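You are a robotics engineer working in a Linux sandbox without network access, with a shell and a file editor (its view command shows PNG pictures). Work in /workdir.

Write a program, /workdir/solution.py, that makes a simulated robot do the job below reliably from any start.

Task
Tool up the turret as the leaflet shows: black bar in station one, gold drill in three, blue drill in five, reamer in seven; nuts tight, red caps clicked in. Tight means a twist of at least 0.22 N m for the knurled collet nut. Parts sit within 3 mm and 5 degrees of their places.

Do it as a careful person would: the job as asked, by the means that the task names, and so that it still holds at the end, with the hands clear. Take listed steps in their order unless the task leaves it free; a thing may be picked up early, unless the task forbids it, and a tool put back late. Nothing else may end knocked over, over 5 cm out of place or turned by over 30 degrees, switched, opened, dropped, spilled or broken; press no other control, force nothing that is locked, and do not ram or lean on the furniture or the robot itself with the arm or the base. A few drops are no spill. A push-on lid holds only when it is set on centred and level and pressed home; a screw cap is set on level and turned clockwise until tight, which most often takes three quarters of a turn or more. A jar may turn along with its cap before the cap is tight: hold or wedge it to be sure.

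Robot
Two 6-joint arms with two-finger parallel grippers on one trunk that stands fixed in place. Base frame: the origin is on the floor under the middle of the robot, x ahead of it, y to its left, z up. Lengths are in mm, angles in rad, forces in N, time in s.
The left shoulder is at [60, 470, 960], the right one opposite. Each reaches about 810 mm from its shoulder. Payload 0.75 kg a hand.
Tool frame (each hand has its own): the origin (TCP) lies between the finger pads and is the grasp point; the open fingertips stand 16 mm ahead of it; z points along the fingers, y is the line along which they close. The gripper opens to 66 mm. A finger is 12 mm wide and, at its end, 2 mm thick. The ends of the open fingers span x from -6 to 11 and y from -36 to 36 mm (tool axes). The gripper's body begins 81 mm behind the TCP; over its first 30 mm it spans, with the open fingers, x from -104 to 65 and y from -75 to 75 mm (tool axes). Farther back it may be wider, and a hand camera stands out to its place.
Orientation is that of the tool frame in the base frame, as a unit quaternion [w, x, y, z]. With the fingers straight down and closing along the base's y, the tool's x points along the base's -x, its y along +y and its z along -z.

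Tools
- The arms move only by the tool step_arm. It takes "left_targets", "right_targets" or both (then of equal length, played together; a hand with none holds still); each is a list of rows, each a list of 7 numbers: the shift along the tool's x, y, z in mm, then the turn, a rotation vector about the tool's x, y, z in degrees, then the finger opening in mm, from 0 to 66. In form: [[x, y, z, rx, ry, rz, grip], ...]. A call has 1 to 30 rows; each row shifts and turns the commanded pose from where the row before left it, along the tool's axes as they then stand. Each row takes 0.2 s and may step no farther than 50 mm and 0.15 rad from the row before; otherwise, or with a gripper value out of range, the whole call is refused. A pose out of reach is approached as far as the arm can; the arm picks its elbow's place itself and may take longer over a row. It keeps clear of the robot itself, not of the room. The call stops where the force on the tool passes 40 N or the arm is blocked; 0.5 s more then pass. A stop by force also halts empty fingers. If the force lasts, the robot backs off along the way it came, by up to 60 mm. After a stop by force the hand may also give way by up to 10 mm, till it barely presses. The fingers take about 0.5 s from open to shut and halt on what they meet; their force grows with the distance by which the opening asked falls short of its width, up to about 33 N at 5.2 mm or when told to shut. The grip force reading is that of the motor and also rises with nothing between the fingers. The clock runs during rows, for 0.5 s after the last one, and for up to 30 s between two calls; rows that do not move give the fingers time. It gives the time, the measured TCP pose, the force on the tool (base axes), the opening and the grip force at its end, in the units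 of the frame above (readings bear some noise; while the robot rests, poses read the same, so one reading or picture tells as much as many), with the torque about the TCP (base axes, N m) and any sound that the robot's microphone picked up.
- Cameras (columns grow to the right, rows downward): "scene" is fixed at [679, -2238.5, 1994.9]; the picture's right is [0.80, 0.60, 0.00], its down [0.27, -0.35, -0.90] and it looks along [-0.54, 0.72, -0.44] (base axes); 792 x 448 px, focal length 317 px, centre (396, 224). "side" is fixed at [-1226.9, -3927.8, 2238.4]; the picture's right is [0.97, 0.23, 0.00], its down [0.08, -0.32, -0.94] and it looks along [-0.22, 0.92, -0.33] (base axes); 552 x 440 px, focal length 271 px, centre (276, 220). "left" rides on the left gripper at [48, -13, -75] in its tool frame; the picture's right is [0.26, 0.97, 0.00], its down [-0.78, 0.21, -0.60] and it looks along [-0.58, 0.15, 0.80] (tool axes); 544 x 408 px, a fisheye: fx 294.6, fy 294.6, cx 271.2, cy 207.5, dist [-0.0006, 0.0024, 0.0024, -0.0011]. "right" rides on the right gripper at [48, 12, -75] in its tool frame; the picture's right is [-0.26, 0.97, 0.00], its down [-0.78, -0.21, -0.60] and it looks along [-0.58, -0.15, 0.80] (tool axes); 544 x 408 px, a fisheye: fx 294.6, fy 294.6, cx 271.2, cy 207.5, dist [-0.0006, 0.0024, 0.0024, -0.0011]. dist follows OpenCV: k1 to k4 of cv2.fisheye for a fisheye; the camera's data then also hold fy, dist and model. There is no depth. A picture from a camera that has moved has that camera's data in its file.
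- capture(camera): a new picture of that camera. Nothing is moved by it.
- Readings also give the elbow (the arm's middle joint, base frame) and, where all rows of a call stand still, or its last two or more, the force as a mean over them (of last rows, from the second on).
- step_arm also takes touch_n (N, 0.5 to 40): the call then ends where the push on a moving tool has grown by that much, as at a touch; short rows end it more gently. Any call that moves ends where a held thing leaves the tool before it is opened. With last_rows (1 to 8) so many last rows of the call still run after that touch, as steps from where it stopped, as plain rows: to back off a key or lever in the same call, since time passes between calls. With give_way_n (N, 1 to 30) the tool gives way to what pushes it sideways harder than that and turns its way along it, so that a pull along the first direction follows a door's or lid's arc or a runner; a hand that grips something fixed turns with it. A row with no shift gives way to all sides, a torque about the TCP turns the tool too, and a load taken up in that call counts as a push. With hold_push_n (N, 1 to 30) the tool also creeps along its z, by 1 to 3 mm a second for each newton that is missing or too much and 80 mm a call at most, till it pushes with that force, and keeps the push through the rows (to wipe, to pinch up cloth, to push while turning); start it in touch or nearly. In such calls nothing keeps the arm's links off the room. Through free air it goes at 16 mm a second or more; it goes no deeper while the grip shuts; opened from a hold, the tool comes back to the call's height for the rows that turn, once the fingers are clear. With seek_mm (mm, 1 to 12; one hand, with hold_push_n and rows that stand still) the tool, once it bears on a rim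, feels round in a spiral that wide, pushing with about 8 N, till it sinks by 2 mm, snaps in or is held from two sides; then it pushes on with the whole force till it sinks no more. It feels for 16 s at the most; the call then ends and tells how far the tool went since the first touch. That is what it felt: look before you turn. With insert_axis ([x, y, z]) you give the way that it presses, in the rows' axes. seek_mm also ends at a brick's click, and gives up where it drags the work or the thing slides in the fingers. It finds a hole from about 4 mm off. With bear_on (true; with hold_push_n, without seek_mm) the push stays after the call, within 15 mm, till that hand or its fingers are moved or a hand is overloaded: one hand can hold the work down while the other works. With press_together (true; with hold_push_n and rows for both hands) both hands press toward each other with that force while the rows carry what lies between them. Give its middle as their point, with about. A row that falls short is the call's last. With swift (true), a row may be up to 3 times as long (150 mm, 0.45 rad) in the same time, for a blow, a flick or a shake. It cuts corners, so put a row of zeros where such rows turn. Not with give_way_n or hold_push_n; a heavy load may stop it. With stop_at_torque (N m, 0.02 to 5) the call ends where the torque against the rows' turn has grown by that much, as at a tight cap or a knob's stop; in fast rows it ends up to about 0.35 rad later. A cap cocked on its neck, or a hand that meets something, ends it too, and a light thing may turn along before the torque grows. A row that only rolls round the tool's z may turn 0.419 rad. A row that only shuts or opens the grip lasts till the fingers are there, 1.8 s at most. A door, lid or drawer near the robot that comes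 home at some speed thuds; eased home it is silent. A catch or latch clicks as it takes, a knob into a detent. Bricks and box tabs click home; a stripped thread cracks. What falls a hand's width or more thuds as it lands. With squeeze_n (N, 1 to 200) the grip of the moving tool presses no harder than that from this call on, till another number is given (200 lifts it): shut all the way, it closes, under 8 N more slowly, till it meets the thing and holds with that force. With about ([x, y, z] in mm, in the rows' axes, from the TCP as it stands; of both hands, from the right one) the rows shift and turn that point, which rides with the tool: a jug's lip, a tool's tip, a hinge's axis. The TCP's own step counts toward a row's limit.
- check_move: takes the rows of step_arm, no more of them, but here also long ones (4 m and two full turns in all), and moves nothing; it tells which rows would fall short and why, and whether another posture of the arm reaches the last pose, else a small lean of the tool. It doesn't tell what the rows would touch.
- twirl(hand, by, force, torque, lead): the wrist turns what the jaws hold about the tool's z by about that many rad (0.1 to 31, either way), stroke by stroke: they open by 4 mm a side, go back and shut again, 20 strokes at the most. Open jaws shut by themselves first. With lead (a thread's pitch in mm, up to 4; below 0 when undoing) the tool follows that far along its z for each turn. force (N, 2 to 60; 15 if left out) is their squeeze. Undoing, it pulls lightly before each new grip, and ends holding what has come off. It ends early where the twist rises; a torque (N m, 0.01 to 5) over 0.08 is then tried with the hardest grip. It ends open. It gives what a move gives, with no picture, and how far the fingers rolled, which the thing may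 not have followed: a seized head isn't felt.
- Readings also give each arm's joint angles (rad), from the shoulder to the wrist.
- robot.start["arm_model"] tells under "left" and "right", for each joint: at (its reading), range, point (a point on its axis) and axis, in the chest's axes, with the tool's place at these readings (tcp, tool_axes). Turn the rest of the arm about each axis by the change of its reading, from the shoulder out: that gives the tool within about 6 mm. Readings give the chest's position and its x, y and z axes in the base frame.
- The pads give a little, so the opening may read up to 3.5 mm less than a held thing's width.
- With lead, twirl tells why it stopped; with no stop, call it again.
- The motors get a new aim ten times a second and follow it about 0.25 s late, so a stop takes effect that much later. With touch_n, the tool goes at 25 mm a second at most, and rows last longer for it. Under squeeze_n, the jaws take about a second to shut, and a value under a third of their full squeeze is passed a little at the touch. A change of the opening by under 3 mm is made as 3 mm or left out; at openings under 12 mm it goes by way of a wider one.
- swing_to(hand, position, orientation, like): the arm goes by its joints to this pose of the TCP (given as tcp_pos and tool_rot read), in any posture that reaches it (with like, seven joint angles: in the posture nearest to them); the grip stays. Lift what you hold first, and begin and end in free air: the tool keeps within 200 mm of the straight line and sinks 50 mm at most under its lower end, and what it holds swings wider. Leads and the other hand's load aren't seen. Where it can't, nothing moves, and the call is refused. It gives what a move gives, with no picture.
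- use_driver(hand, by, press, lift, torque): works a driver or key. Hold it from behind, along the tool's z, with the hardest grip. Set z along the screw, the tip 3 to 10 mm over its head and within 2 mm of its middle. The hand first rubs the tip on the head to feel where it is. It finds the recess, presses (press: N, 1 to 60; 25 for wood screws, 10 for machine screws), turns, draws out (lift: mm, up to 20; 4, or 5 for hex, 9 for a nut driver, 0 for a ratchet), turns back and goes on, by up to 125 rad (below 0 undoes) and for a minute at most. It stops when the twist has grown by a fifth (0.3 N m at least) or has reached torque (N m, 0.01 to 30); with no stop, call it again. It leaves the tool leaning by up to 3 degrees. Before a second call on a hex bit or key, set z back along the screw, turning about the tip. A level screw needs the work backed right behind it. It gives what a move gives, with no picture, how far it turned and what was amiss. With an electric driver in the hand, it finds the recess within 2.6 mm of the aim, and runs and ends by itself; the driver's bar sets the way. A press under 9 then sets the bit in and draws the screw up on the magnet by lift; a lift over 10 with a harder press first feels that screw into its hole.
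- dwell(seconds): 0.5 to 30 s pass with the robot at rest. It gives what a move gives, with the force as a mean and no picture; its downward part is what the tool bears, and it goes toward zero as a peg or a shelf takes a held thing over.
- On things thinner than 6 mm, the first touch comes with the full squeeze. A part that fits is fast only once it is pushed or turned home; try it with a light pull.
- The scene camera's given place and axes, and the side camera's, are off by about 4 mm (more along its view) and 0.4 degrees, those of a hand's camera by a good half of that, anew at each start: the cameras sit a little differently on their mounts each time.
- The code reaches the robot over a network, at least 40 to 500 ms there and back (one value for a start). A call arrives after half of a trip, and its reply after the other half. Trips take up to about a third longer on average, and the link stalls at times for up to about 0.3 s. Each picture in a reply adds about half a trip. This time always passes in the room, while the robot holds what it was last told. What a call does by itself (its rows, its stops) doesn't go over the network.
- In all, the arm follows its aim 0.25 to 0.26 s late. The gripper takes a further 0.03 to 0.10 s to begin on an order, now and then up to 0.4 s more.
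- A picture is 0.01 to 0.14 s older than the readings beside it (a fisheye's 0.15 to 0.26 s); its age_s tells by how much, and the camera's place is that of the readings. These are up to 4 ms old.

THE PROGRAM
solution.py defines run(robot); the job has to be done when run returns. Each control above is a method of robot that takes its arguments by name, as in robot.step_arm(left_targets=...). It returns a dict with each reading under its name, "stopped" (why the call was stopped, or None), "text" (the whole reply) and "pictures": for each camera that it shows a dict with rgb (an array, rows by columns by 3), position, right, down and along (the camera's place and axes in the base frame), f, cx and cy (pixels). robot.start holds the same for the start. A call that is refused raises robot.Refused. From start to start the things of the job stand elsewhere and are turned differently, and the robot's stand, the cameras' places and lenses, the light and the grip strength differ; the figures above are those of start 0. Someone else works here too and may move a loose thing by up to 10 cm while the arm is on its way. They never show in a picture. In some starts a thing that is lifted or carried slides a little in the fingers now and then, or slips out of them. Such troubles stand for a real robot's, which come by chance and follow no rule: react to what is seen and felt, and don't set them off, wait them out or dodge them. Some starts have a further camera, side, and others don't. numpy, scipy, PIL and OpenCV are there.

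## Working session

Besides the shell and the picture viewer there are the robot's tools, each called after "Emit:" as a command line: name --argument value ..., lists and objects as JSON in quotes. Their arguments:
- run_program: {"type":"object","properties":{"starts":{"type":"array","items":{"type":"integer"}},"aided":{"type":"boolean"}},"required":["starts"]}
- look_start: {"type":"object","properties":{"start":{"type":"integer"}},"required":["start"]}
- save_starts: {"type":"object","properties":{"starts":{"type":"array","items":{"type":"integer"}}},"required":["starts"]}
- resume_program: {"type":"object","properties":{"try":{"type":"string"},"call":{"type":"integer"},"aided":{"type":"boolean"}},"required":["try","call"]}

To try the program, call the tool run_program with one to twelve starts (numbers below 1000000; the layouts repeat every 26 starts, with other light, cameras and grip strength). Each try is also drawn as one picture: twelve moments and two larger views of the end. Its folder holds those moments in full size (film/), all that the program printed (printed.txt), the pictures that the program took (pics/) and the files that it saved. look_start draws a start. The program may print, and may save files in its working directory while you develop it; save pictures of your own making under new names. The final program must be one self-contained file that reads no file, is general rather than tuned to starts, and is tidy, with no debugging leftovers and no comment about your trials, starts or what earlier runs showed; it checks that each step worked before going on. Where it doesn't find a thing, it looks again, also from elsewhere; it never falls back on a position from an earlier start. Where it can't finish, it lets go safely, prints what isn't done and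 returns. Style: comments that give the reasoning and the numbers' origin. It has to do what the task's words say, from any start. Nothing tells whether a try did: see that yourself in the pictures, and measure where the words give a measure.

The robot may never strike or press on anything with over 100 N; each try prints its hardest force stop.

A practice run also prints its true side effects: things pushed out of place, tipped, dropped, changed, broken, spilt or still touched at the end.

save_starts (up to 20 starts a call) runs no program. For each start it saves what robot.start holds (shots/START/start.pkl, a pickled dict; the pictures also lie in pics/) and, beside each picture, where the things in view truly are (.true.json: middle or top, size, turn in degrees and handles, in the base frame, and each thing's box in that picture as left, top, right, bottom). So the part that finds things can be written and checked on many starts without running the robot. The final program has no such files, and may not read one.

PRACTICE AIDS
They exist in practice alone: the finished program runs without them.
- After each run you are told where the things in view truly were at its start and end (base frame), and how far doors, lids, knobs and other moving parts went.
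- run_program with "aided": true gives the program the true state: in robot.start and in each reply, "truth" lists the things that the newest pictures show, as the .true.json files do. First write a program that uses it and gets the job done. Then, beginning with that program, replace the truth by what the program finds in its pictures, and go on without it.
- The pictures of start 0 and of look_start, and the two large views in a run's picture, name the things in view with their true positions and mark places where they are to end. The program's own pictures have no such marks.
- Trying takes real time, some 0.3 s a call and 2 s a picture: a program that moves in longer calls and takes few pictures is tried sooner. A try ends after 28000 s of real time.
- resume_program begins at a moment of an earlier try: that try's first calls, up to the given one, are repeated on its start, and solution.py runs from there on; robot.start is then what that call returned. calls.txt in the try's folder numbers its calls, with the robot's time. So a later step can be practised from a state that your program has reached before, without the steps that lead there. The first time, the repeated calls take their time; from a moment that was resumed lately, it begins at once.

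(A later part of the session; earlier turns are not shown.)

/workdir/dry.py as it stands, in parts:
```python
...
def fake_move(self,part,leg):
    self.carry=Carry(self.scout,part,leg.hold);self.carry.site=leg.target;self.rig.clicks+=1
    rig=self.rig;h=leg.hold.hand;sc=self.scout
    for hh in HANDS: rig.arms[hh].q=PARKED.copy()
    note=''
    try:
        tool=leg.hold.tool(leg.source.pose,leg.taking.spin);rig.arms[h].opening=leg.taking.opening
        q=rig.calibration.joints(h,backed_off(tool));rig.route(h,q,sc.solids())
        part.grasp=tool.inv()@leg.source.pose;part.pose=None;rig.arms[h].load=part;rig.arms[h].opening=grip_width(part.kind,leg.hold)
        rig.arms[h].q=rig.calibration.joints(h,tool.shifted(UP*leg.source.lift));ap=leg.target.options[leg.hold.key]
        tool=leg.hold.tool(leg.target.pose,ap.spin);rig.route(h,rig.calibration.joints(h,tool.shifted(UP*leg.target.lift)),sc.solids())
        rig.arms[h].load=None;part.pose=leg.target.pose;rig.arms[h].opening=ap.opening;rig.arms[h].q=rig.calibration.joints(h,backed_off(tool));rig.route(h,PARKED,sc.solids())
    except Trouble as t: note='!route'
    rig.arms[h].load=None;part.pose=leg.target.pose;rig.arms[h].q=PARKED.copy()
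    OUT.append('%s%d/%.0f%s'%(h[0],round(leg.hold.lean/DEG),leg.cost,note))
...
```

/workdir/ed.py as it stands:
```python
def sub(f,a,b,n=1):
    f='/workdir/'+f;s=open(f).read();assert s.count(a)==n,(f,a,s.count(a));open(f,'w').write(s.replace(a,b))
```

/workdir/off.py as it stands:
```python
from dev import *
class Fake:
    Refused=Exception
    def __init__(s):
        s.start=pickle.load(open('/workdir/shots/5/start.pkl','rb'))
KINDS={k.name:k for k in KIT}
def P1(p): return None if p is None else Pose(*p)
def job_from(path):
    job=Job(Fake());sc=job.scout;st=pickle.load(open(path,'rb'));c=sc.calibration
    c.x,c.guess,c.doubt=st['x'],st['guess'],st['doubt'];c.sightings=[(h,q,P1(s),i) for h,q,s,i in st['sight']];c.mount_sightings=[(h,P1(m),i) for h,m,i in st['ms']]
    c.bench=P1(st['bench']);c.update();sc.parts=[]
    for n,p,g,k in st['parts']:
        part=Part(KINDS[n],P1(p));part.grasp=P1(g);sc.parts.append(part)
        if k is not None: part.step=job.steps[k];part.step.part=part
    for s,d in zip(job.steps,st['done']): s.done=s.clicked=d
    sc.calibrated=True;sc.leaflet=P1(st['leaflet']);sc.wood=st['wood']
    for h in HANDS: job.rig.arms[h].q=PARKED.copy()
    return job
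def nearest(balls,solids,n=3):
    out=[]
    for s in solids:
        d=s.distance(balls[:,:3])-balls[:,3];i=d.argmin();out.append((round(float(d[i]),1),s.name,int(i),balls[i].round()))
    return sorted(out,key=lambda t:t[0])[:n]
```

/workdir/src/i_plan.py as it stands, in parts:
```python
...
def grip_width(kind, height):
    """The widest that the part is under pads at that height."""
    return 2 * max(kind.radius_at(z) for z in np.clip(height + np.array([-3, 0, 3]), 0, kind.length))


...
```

```bash
cd /workdir && cat t20.py | head -50; nproc; free -g | head -2; python3 - <<'E'
from ed import sub
sub('dry.py','grip_width(part.kind,leg.hold)','grip_width(part.kind,leg.hold.height)')
E
(for k in 0 1 2 3; do (ulimit -v 3000000; timeout 550 python3 dry.py $(seq $k 4 25) > v/dry$k.txt 2>&1 &) ; done; sleep 1); sleep 400; cat v/dry?.txt | cut -c1-900
```

```text
from dev import *
class FakeRig:
    def __init__(s,O): s.calibration=Calibration(); s.calibration.put_bench(O)
def layout(n):
    T={}
    for f in glob.glob(f'shots/{n}/pics/*.true.json'):
        d=json.load(open(f))
        for t in (d if isinstance(d,list) else d.get('things',d)): T[(t['name'],tuple(t['centre']))]=t
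    T=list(T.values())
    d=[t for t in T if t['name']=='twist drill'][0]['centre']
    O=np.array([round((d[0]-60)/5)*5,round((d[1]+192.5)/10)*10,740.])
    parts=[]
    for t in T:
        k=KN.get(t['name'])
        if k is None: continue
        c=np.array(t['centre'])
        if t['tilt']<4: parts.append(Part(k,Pose([c[0],c[1],t['foot_top_z'][0]])))
        else:
            R=about_z((t['yaw']-90)*DEG)@about_y(t['tilt']*DEG)
            parts.append(Part(k,Pose(c-R[:,2]*k.length/2,R)))
    for k,s in zip(TOOLS,TOOL_SLOTS):
        if not any(p.kind is k for p in parts): parts.append(Part(k,Pose(O+s)))
    lf=[t for t in T if t['name']=='leaflet']
    if lf:
        a=(lf[0]['yaw']+90)*DEG;c=np.array(lf[0]['centre'])-O;c[2]=0
        lf=Pose(c-96.5*flat(a),about_z(a))
    else: lf=Pose([230.,0,0])
    return O,parts,lf
if __name__=='__main__':
  for n in map(int,sys.argv[1:]):
    O,parts,lf=layout(n);rig=FakeRig(O);B=rig.calibration.bench;t0=time.time();out=[]
    def solids(wo=None): return room_solids(B,lf)+[r for p in parts if p is not wo for r in p.solids()]
    for st in leaflet_steps():
        tag='%s%d'%(st.kind.name.split()[0][:3]+st.kind.name.split()[-1][:1],st.number);legs=[]
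        for it in range(4):
            best=None
            for p in parts:
                if p.kind is st.kind and not p.step:
                    tg=st.site(B,solids(p))
                    r=first_leg(rig,Site(p.kind,p.pose,solids(p)),tg,best[0] if best else math.inf)
                    if r: best=(*r,p,tg)
            if not best: break
            c,leg,p,tg=best;p.pose=leg.target.pose;legs.append('%s%d/%.0f'%(leg.hold.hand[0],round(leg.hold.lean/DEG),leg.cost))
            if leg.target is tg: break
        if not best or leg.target is not tg:
            legs.append('NONE' if any(p.kind is st.kind and not p.step for p in parts) else 'absent')
            p=next((p for p in parts if p.kind is st.kind and not p.step),None)
            if p is None: p=Part(st.kind,None);parts.append(p)
            else:
                for nm,site in (('src',Site(p.kind,p.pose,solids(p))),('dst',st.site(B,solids(p)))):
2
               total        used        free      shared  buff/cache   available
Mem:               3           0           3           0           0           3
0 [445. -80.] 28s  redc2:r20/1  redc4:r20/1  redc6:absent  redc8:absent  colh7:l30/0  colh3:l50/6  sprc7:r30/0  sprc3:r30/1  rear7:r30/0  gold3:r30/1  coln7:l30/1 RUN:l30/120/3 TIGHT:nr20@100,hl70@300  coln3:r20/1 RUN:r30/120/5 TIGHT:hr70@70,nl50@300  borh5:r30/3  borh1:l30/0  reds5:r30/0  reds1:r30/1  blud5:r30/0  blab1:r30/1
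4 [445. -80.] 31s  redc2:r30/0  redc4:r30/1  redc6:r20/1  redc8:absent  colh7:l40/2  colh3:l60/7  sprc7:r40/4  sprc3:r10/1  rear7:r30/0  gold3:r30/1  coln7:l30/0 RUN:l30/120/3 TIGHT:nr20@100,hl70@300  coln3:l60/6 RUN:r30/120/5 TIGHT:hr70@70,nl50@300  borh5:l30/0 r30/0  borh1:l30/0  reds5:r20/1  reds1:l30/0  blud5:r30/0  blab1:r30/1
8 [445. 120.] 40s  redc2:r30/0  redc4:l30/1  redc6:l20/1  redc8:absent  colh7:l30/1  colh3:l30/1  sprc7:l50/6  sprc3:r30/1  rear7:r30/1 l30/0  gold3:r30/0  coln7:l30/1 RUN:l0/240/2 TIGHT:hl60@230,nr70@50  coln3:l30/1 RUN:l30/120/4 TIGHT:nl30@290,hr70@90  borh5:[aside reds l30/2 ] l20/1  borh1:l20/1  reds5:l30/0  reds1:r30/1  blud5:r30/1 l30/0  blab1:r30/1
12 [495. -80.] 21s  redc2:r30/1  redc4:r20/1  redc6:r20/2 r30/1  redc8:absent  colh7:l30/0  colh3:r30/2  sprc7:r30/0  sprc3:r0/6  rear7:r30/0  gold3:r20/1  coln7:l30/0 RUN:l30/80/5 TIGHT:nr30@80,hl70@300  coln3:r30/1 RUN:r30/180/4 TIGHT:NONE  borh5:r30/0  borh1:l30/0  reds5:r30/0  reds1:l30/0  blud5:r30/0  blab1:r20/1
16 [445. -30.] 22s  redc2:r30/1  redc4:r30/1  redc6:absent  redc8:absent  colh7:l30/1  colh3:l40/2  sprc7:r30/0  sprc3:r20/1  rear7:r30/0  gold3:r30/1  coln7:l30/1 RUN:l0/240/2 TIGHT:nr30@80,hl70@300  coln3:r20/1 RUN:r30/180/4 TIGHT:nl40@320,hr70@120  borh5:l30/1 r30/0  borh1:l20/1  reds5:r30/0  reds1:r20/1  blud5:r30/0  blab1:r30/1
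20 [495. -30.] 19s  redc2:r30/1  redc4:r30/1  redc6:absent  redc8:absent  colh7:l30/0  colh3:l50/5  sprc7:r40/1  sprc3:r20/1  rear7:r40/1  gold3:r20/1  coln7:l30/0 RUN:l30/120/3 TIGHT:nr40@80,hl70@300  coln3:r30/1 RUN:r30/180/3 TIGHT:hr70@70,nl50@290  borh5:r30/4  borh1:l30/0  reds5:r30/6  reds1:r20/1  blud5:r40/1  blab1:r20/1
24 [495.  20.] 49s  redc2:l30/1  redc4:r30/0  redc6:r50/8  redc8:absent  colh7:l20/1  colh3:r30/0  sprc7:l30/1  sprc3:r30/0  rear7:r50/3  gold3:r30/0  coln7:l30/1 RUN:l0/240/3 TIGHT:hl60@250,nr50@70  coln3:l40/2 RUN:r30/120/3 TIGHT:nl40@320,hr70@90  borh5:l30/15  borh1:l130/14 l40/2  reds5:r20/1 l40/2  reds1:r40/3  blud5:r30/0 l40/1  blab1:r30/0
1 [445.  20.] 26s  redc2:r30/1  redc4:r30/0  redc6:r50/7  redc8:r30/5  colh7:l20/1  colh3:l80/12  sprc7:l30/1  sprc3:r20/1  rear7:r40/2  gold3:r20/1  coln7:l20/1 RUN:l0/240/2 TIGHT:nr40@70,hl60@240  coln3:l40/1 RUN:r30/180/4 TIGHT:nl30@320,hr70@100  borh5:l30/0  borh1:l20/1  reds5:l30/0  reds1:r20/1  blud5:r40/1  blab1:r30/1
5 [495.  20.] 45s  redc2:l30/0  redc4:r30/0  redc6:r30/2 l30/0  redc8:r20/9 r30/0  colh7:l20/1  colh3:l40/2  sprc7:r50/4  sprc3:r40/5  rear7:r50/3  gold3:r30/0  coln7:l30/1 RUN:l0/240/3 TIGHT:hl60@250,nr50@70  coln3:l40/2 RUN:r30/120/3 TIGHT:nl40@320,hr70@90  borh5:l30/8  borh1:l40/3  reds5:l40/2  reds1:r30/0  blud5:r30/0 l40/1  blab1:r30/0
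    the reducing sleeve of station 1 there is no way to fetch it src [165. -58.   0.] lift 22.0 []
    the reducing sleeve of station 1 there is no way to fetch it dst [-83.    0.   66.5] lift 52.0 ['l30/0', 'r30/0', 'l20/0', 'r20/0', 'l40/1', 'r40/1', 'l10/0', 'r10/3', 'l50/1', 'r50/1', 'l60/1', 'r60/1', 'l70/1', 'r70/1', 'l80/1', 'r80/1', 'l90/14', 'r90/5', 'l30/0', 'r30/0', 'l20/0', 'r20/0', 'l40/1', 'r40/1', 'l10/0', 'r10/4', 'l50/1', 'r50/1', 'l0/3', 'l-10/0', 'r-10/2', 'l-20/0', 'r-20/0', 'l-30/0', 'r-30/0', 'l-40/1', 'r-40/1', 'l-50/1', 'r-50/1', 'l-60/1', 'r-60/1', 'l-70/1', 'r-70/1', 'l0/3', 'l-80/1', 'r-80/1', 'l-10/0', 'r-10/2', 'l-20/0', 'r-20/0', 'l-30/0', 'r-30/0', 'l-40/1', 'r-40/1', 'l-50/1', 'r-50/1']
9 [495.  20.] 43s  redc2:l30/0  redc4:r30/0  redc6:r30/3 l30/0  redc8:absent  colh7:l30/1  colh3:l40/2  sprc7:r50/4  sprc3:absent  rear7:r50/3  gold3:r30/0  coln7:l30/1 RUN:l0/240/3 TIGHT:hl60@250,nr50@70  coln3:l40/7 RUN:r30/120/3 TIGHT:nl40@320,hr70@90  borh5:l30/8  borh1:l20/1  reds5:r30/2 l40/2  reds1:NONE  blud5:r30/0 l40/1  blab1:r30/0
    the collet holder of station 3 there is no way to fetch it src [112.61 116.9    9.09] lift 47.0 []
    the collet holder of station 3 there is no way to fetch it dst [  0.  -83.   25.5] lift 62.0 ['l30/9', 'r30/0', 'r20/0', 'l40/1', 'r40/1', 'r10/1', 'l50/1', 'r50/1', 'l60/1', 'r60/1', 'l30/7', 'r30/0', 'l70/4', 'r70/2', 'r20/0', 'l40/1', 'r40/1', 'r80/3', 'r10/1', 'l50/1', 'r50/1', 'r90/13', 'l60/2', 'r60/1', 'l30/10', 'r30/0', 'r70/3', 'r20/0', 'l40/1', 'r40/1', 'r10/1', 'l50/1', 'r50/1', 'l60/1', 'r60/1', 'r-10/1', 'l70/2', 'r70/1', 'r-20/0', 'r80/2', 'l-30/7', 'r-30/0', 'r90/3', 'l-40/0', 'r-40/1', 'r-10/0', 'l-50/1', 'r-50/1', 'r-20/0', 'l-60/2', 'r-60/1', 'l-30/6', 'r-30/0', 'l-70/11', 'r-70/1', 'l-40/1', 'r-40/1',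 'r-10/1', 'l-50/1', 'r-50/1', 'r-20/0', 'l-60/3', 'r-60/1', 'l-30/8', 'r-30/0', 'l-40/0', 'r-40/1', 'l-50/1', 'r-50/1', 'l-60/1', 'r-60/1', 'l-70/10', 'r-70/1', 'r-80/1']
13 [495.  20.] 59s  redc2:l30/0  redc4:r30/0  redc6:absent  redc8:absent  colh7:l20/1  colh3:NONE  sprc7:r50/3  sprc3:r20/1  rear7:r50/3  gold3:r30/0  coln7:l30/1 RUN:l0/240/3 TIGHT:hl60@250,nr50@70  coln3:l40/2 RUN:r30/120/3 TIGHT:nl40@320,hr70@90  borh5:l30/8  borh1:l20/1  reds5:r20/1 l40/2  reds1:r30/1  blud5:r30/0 l40/1  blab1:r30/0
17 [495. -80.] 21s  redc2:r30/1  redc4:r30/1  redc6:r30/1  redc8:r10/1  colh7:l40/2  colh3:r50/10  sprc7:r30/0  sprc3:r10/1  rear7:r30/0  gold3:r20/1  coln7:l30/0 RUN:l30/80/5 TIGHT:nr30@80,hl70@300  coln3:r20/1 RUN:r30/180/4 TIGHT:NONE  borh5:l30/1 r30/0  borh1:l30/0  reds5:r30/0  reds1:absent  blud5:r30/0  blab1:r20/1
21 [445.  20.] 19s  redc2:r30/1  redc4:r20/1  redc6:absent  redc8:absent  colh7:l30/1  colh3:l30/0  sprc7:r40/2  sprc3:r20/1  rear7:r40/2  gold3:r20/1  coln7:l30/1 RUN:l0/240/2 TIGHT:nr40@70,hl60@240  coln3:r10/1 RUN:r30/180/4 TIGHT:nl30@320,hr70@100  borh5:l30/0  borh1:l20/1  reds5:r40/5  reds1:r30/1  blud5:r40/1  blab1:r30/1
25 [495. -30.] 14s  redc2:r30/1  redc4:r30/0  redc6:r40/4  redc8:absent  colh7:l30/0  colh3:absent  sprc7:r40/8  sprc3:r20/3  rear7:r40/1  gold3:r20/1  coln7:l30/0 RUN:l30/120/3 TIGHT:nr40@80,hl70@300  coln3:r40/4 RUN:r30/180/3 TIGHT:hr70@70,nl50@290  borh5:r30/4  borh1:l30/2  reds5:r40/6  reds1:l30/1  blud5:r40/1  blab1:r20/1
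2 [ 495. -130.] 54s  redc2:r30/0  redc4:r50/5  redc6:absent  redc8:absent  colh7:l40/1  colh3:l50/5 r20/1  sprc7:r30/0  sprc3:r30/1  rear7:[aside coln l20/10 ] r30/0  gold3:r30/1  coln7:r30/0 RUN:r30/120/4 TIGHT:nr30@100,hl70@300  coln3:r60/8 RUN:r30/240/4 TIGHT:NONE  borh5:r30/0  borh1:l40/2  reds5:r30/0  reds1:r30/1  blud5:r30/0  blab1:r30/1
6 [445.  20.] 30s  redc2:r20/1  redc4:r30/0  redc6:r10/1 l20/1  redc8:absent  colh7:l60/3  colh3:absent  sprc7:r40/2  sprc3:r10/1  rear7:r40/2  gold3:r20/1  coln7:l20/1 RUN:l0/240/2 TIGHT:nr40@70,hl60@240  coln3:r30/1 RUN:r30/180/4 TIGHT:nl30@320,hr70@100  borh5:l30/0  borh1:l30/1  reds5:l40/4  reds1:r30/1  blud5:r40/1  blab1:r30/1
    the reducing sleeve of station 1 there is no way to fetch it src [142.  32.   0.] lift 22.0 []
    the reducing sleeve of station 1 there is no way to fetch it dst [-83.    0.   66.5] lift 52.0 ['l30/0', 'r30/0', 'l20/0', 'r20/0', 'l40/1', 'r40/1', 'l10/0', 'r10/3', 'l50/1', 'r50/1', 'l60/1', 'r60/1', 'l70/1', 'r70/1', 'l80/1', 'r80/1', 'l90/14', 'r90/5', 'l30/0', 'r30/0', 'l20/0', 'r20/0', 'l40/1', 'r40/1', 'l10/0', 'r10/4', 'l50/1', 'r50/1', 'l0/3', 'l-10/0', 'r-10/2', 'l-20/0', 'r-20/0', 'l-30/0', 'r-30/0', 'l-40/1', 'r-40/1', 'l-50/1', 'r-50/1', 'l-60/1', 'r-60/1', 'l-70/1', 'r-70/1', 'l0/3', 'l-80/1', 'r-80/1', 'l-10/0', 'r-10/2', 'l-20/0', 'r-20/0', 'l-30/0', 'r-30/0', 'l-40/1', 'r-40/1', 'l-50/1', 'r-50/1']
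10 [495.  20.] 51s  redc2:l30/0  redc4:r30/0  redc6:absent  redc8:absent  colh7:l20/1  colh3:l40/2  sprc7:r50/4  sprc3:absent  rear7:r50/3  gold3:r30/0  coln7:l30/1 RUN:l0/240/3 TIGHT:hl60@250,nr50@70  coln3:l40/4 RUN:r30/120/3 TIGHT:nl40@320,hr70@90  borh5:l30/8  borh1:l80/11!route  reds5:r40/3 l40/2  reds1:NONE  blud5:r30/0 l40/1  blab1:r30/0
14 [495. -80.] 28s  redc2:r30/1  redc4:r20/1  redc6:r0/7 r30/0  redc8:absent  colh7:l30/0  colh3:l30/2 r20/1  sprc7:r30/0  sprc3:r30/1  rear7:r30/0  gold3:r20/1  coln7:l30/0 RUN:l30/80/5 TIGHT:nr30@80,hl60@270  coln3:r30/1 RUN:r30/180/4 TIGHT:NONE  borh5:l30/1 r30/0  borh1:l30/0  reds5:r30/0  reds1:r30/1  blud5:r30/0  blab1:r20/1
18 [495.  20.] 25s  redc2:l30/0  redc4:r30/0  redc6:r30/1 l30/0  redc8:absent  colh7:l20/1  colh3:r30/1  sprc7:r50/4  sprc3:r30/3  rear7:r50/3  gold3:r30/0  coln7:l30/1 RUN:l0/240/3 TIGHT:hl60@250,nr50@70  coln3:l40/2 RUN:r30/120/3 TIGHT:nl40@320,hr70@90  borh5:l30/8  borh1:l30/1  reds5:l40/2  reds1:r30/1  blud5:r30/0 l40/1  blab1:r30/0
22 [495. -30.] 40s  redc2:r30/1  redc4:r30/1  redc6:r10/2 l30/0  redc8:absent  colh7:l30/0  colh3:l50/7  sprc7:r40/1  sprc3:r30/1  rear7:r40/1  gold3:r20/1  coln7:l30/0 RUN:l30/120/3 TIGHT:nr40@80,hl60@260  coln3:l30/2 r20/1 RUN:r30/180/3 TIGHT:hr70@70,nl50@290  borh5:l30/0 r30/4  borh1:l140/7 l40/2  reds5:r40/6  reds1:l30/0  blud5:r40/1  blab1:r20/1
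3 [545.  20.] 40s  redc2:l30/1  redc4:r40/2  redc6:r30/1 l30/1  redc8:absent  colh7:l30/0  colh3:l50/5  sprc7:r60/8  sprc3:r40/4  rear7:r70/8  gold3:r30/0  coln7:l30/0 RUN:l30/120/4 TIGHT:hl60@250,nr60@70  coln3:l60/5 RUN:r30/80/5 TIGHT:hr70@60,nl50@290  borh5:l40/26  borh1:r30/0  reds5:r30/0 l40/15  reds1:r50/14  blud5:r30/0 l50/6  blab1:r30/0
    the spring collet of station 3 there is no way to fetch it src [ 137. -174.    0.] lift 22.0 []
    the spring collet of station 3 there is no way to fetch it dst [  0. -83.  76.] lift 47.0 ['l30/0', 'r30/0', 'l20/9', 'r20/1', 'l40/0', 'r40/1', 'l50/1', 'r50/1', 'l60/1', 'r60/1', 'l30/0', 'r30/0', 'l70/1', 'r70/1', 'l20/10', 'r20/1', 'l40/0', 'r40/1', 'l80/2', 'r80/2', 'l50/1', 'r50/1', 'r90/3', 'l-20/7', 'r-20/1', 'l-30/0', 'r-30/0', 'l-40/1', 'r-40/1', 'l-50/1', 'r-50/1', 'l-20/7', 'r-20/1', 'l-60/1', 'r-60/1', 'l-30/0', 'r-30/0', 'l-70/2', 'r-70/1', 'l-40/1', 'r-40/1', 'l-80/3', 'r-80/2', 'l-50/1', 'r-50/1']
    the reducing sleeve of station 1 there is no way to fetch it src [152. -53.   0.] lift 22.0 []
    the reducing sleeve of station 1 there is no way to fetch it dst [-83.    0.   66.5] lift 52.0 ['l30/0', 'r30/0', 'l20/0', 'r20/5', 'l40/1', 'r40/1', 'l10/0', 'l50/1', 'r50/1', 'l60/1', 'r60/1', 'l70/1', 'r70/1', 'l80/1', 'r80/2', 'l90/14', 'r90/5', 'l30/0', 'r30/0', 'l20/0', 'r20/5', 'l40/1', 'r40/1', 'l10/0', 'l50/1', 'r50/1', 'l0/0', 'l-10/0', 'l-20/0', 'r-20/4', 'l-30/0', 'r-30/0', 'l-40/1', 'r-40/1', 'l-50/1', 'r-50/1', 'l-60/1', 'r-60/1', 'l-70/1', 'r-70/1', 'l0/0', 'l-80/1', 'r-80/2', 'l-10/0', 'l-20/0', 'r-20/5', 'l-30/0', 'r-30/0', 'l-40/1', 'r-40/1', 'l-50/1', 'r-50/1']
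7 [495.  70.] 40s  redc2:r20/1  redc4:r30/11  redc6:absent  redc8:absent  colh7:l20/1  colh3:l30/0  sprc7:l20/1  sprc3:NONE  rear7:r30/0 l30/0  gold3:r30/0  coln7:l30/1 RUN:l0/240/2 TIGHT:hl60@240,nr60@70  coln3:l30/1 RUN:r30/80/5 TIGHT:nl30@320,hr70@90  borh5:l30/0  borh1:r30/0  reds5:l30/1  reds1:NONE  blud5:r30/0 l30/1  blab1:r30/0
11 [445.  20.] 24s  redc2:r20/1  redc4:r40/8  redc6:absent  redc8:absent  colh7:l30/1  colh3:l30/0  sprc7:r40/1  sprc3:r10/1  rear7:r40/2  gold3:r20/1  coln7:l30/1 RUN:l0/240/2 TIGHT:nr40@70,hl60@240  coln3:r30/1 RUN:r30/180/4 TIGHT:nl30@320,hr70@100  borh5:l30/0  borh1:l30/1  reds5:r40/6  reds1:r20/1  blud5:r40/1  blab1:r30/1
15 [445. 120.] 28s  redc2:r30/1  redc4:l30/1  redc6:absent  redc8:absent  colh7:l20/1  colh3:l20/1  sprc7:l30/4  sprc3:r30/0  rear7:r30/1 l30/0  gold3:r30/0  coln7:l30/1 RUN:l0/240/2 TIGHT:hl60@230,nr70@50  coln3:l30/1 RUN:l30/120/4 TIGHT:nl30@290,hr70@90  borh5:l30/1  borh1:l30/1  reds5:l20/1  reds1:r30/1  blud5:r30/1 l30/0  blab1:r30/1
    the collet nut of station 3 there is no way to fetch it src [237. 245.   0.] lift 22.0 []
    the collet nut of station 3 there is no way to fetch it dst [  0. -83.  98.] lift 112.0 ['r30/0', 'r20/0', 'r40/1', 'r10/0', 'l50/4', 'r50/1', 'l60/3', 'r60/1', 'r30/0', 'l70/3', 'r70/1', 'r20/0', 'r40/1', 'l80/5', 'r80/1', 'r10/0', 'l50/4', 'r50/1', 'r90/3', 'l60/2', 'r60/1', 'l70/3', 'r70/1', 'l80/3', 'r80/1', 'r90/3', 'r0/10', 'r-10/0', 'r-20/0', 'r-30/0', 'r0/13', 'r-40/1', 'r-10/0', 'l-50/3', 'r-50/1', 'r-20/0', 'l-60/3', 'r-60/1', 'r-30/0', 'r-70/1', 'r-40/1', 'r-80/2', 'l-50/4', 'r-50/1', 'l-60/3', 'r-60/1', 'r-70/1', 'r-80/2', 'r-90/13']
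19 [495. -30.] 31s  redc2:r30/1  redc4:r30/0  redc6:l30/1  redc8:absent  colh7:l30/0  colh3:l50/5  sprc7:r40/1  sprc3:r20/3  rear7:r40/1  gold3:r20/1  coln7:l30/0 RUN:l30/120/3 TIGHT:nr40@80,hl70@300  coln3:NONE RUN:r30/180/3 TIGHT:hr70@70,nl50@290  borh5:l30/0 r30/4  borh1:l30/1  reds5:r30/6  reds1:r20/1  blud5:r40/1  blab1:r20/1
23 [495. -30.] 34s  redc2:r30/1  redc4:r30/0  redc6:r40/2  redc8:r10/1 r30/0  colh7:l20/1  colh3:l50/5  sprc7:r30/5  sprc3:absent  rear7:r40/1  gold3:r20/1  coln7:l30/0 RUN:l30/120/3 TIGHT:nr40@80,hl60@260  coln3:l50/6 RUN:r30/180/3 TIGHT:hr70@70,nl50@290  borh5:l30/0 r30/4  borh1:l30/1  reds5:r40/6  reds1:l30/1  blud5:r40/1  blab1:r20/1
```

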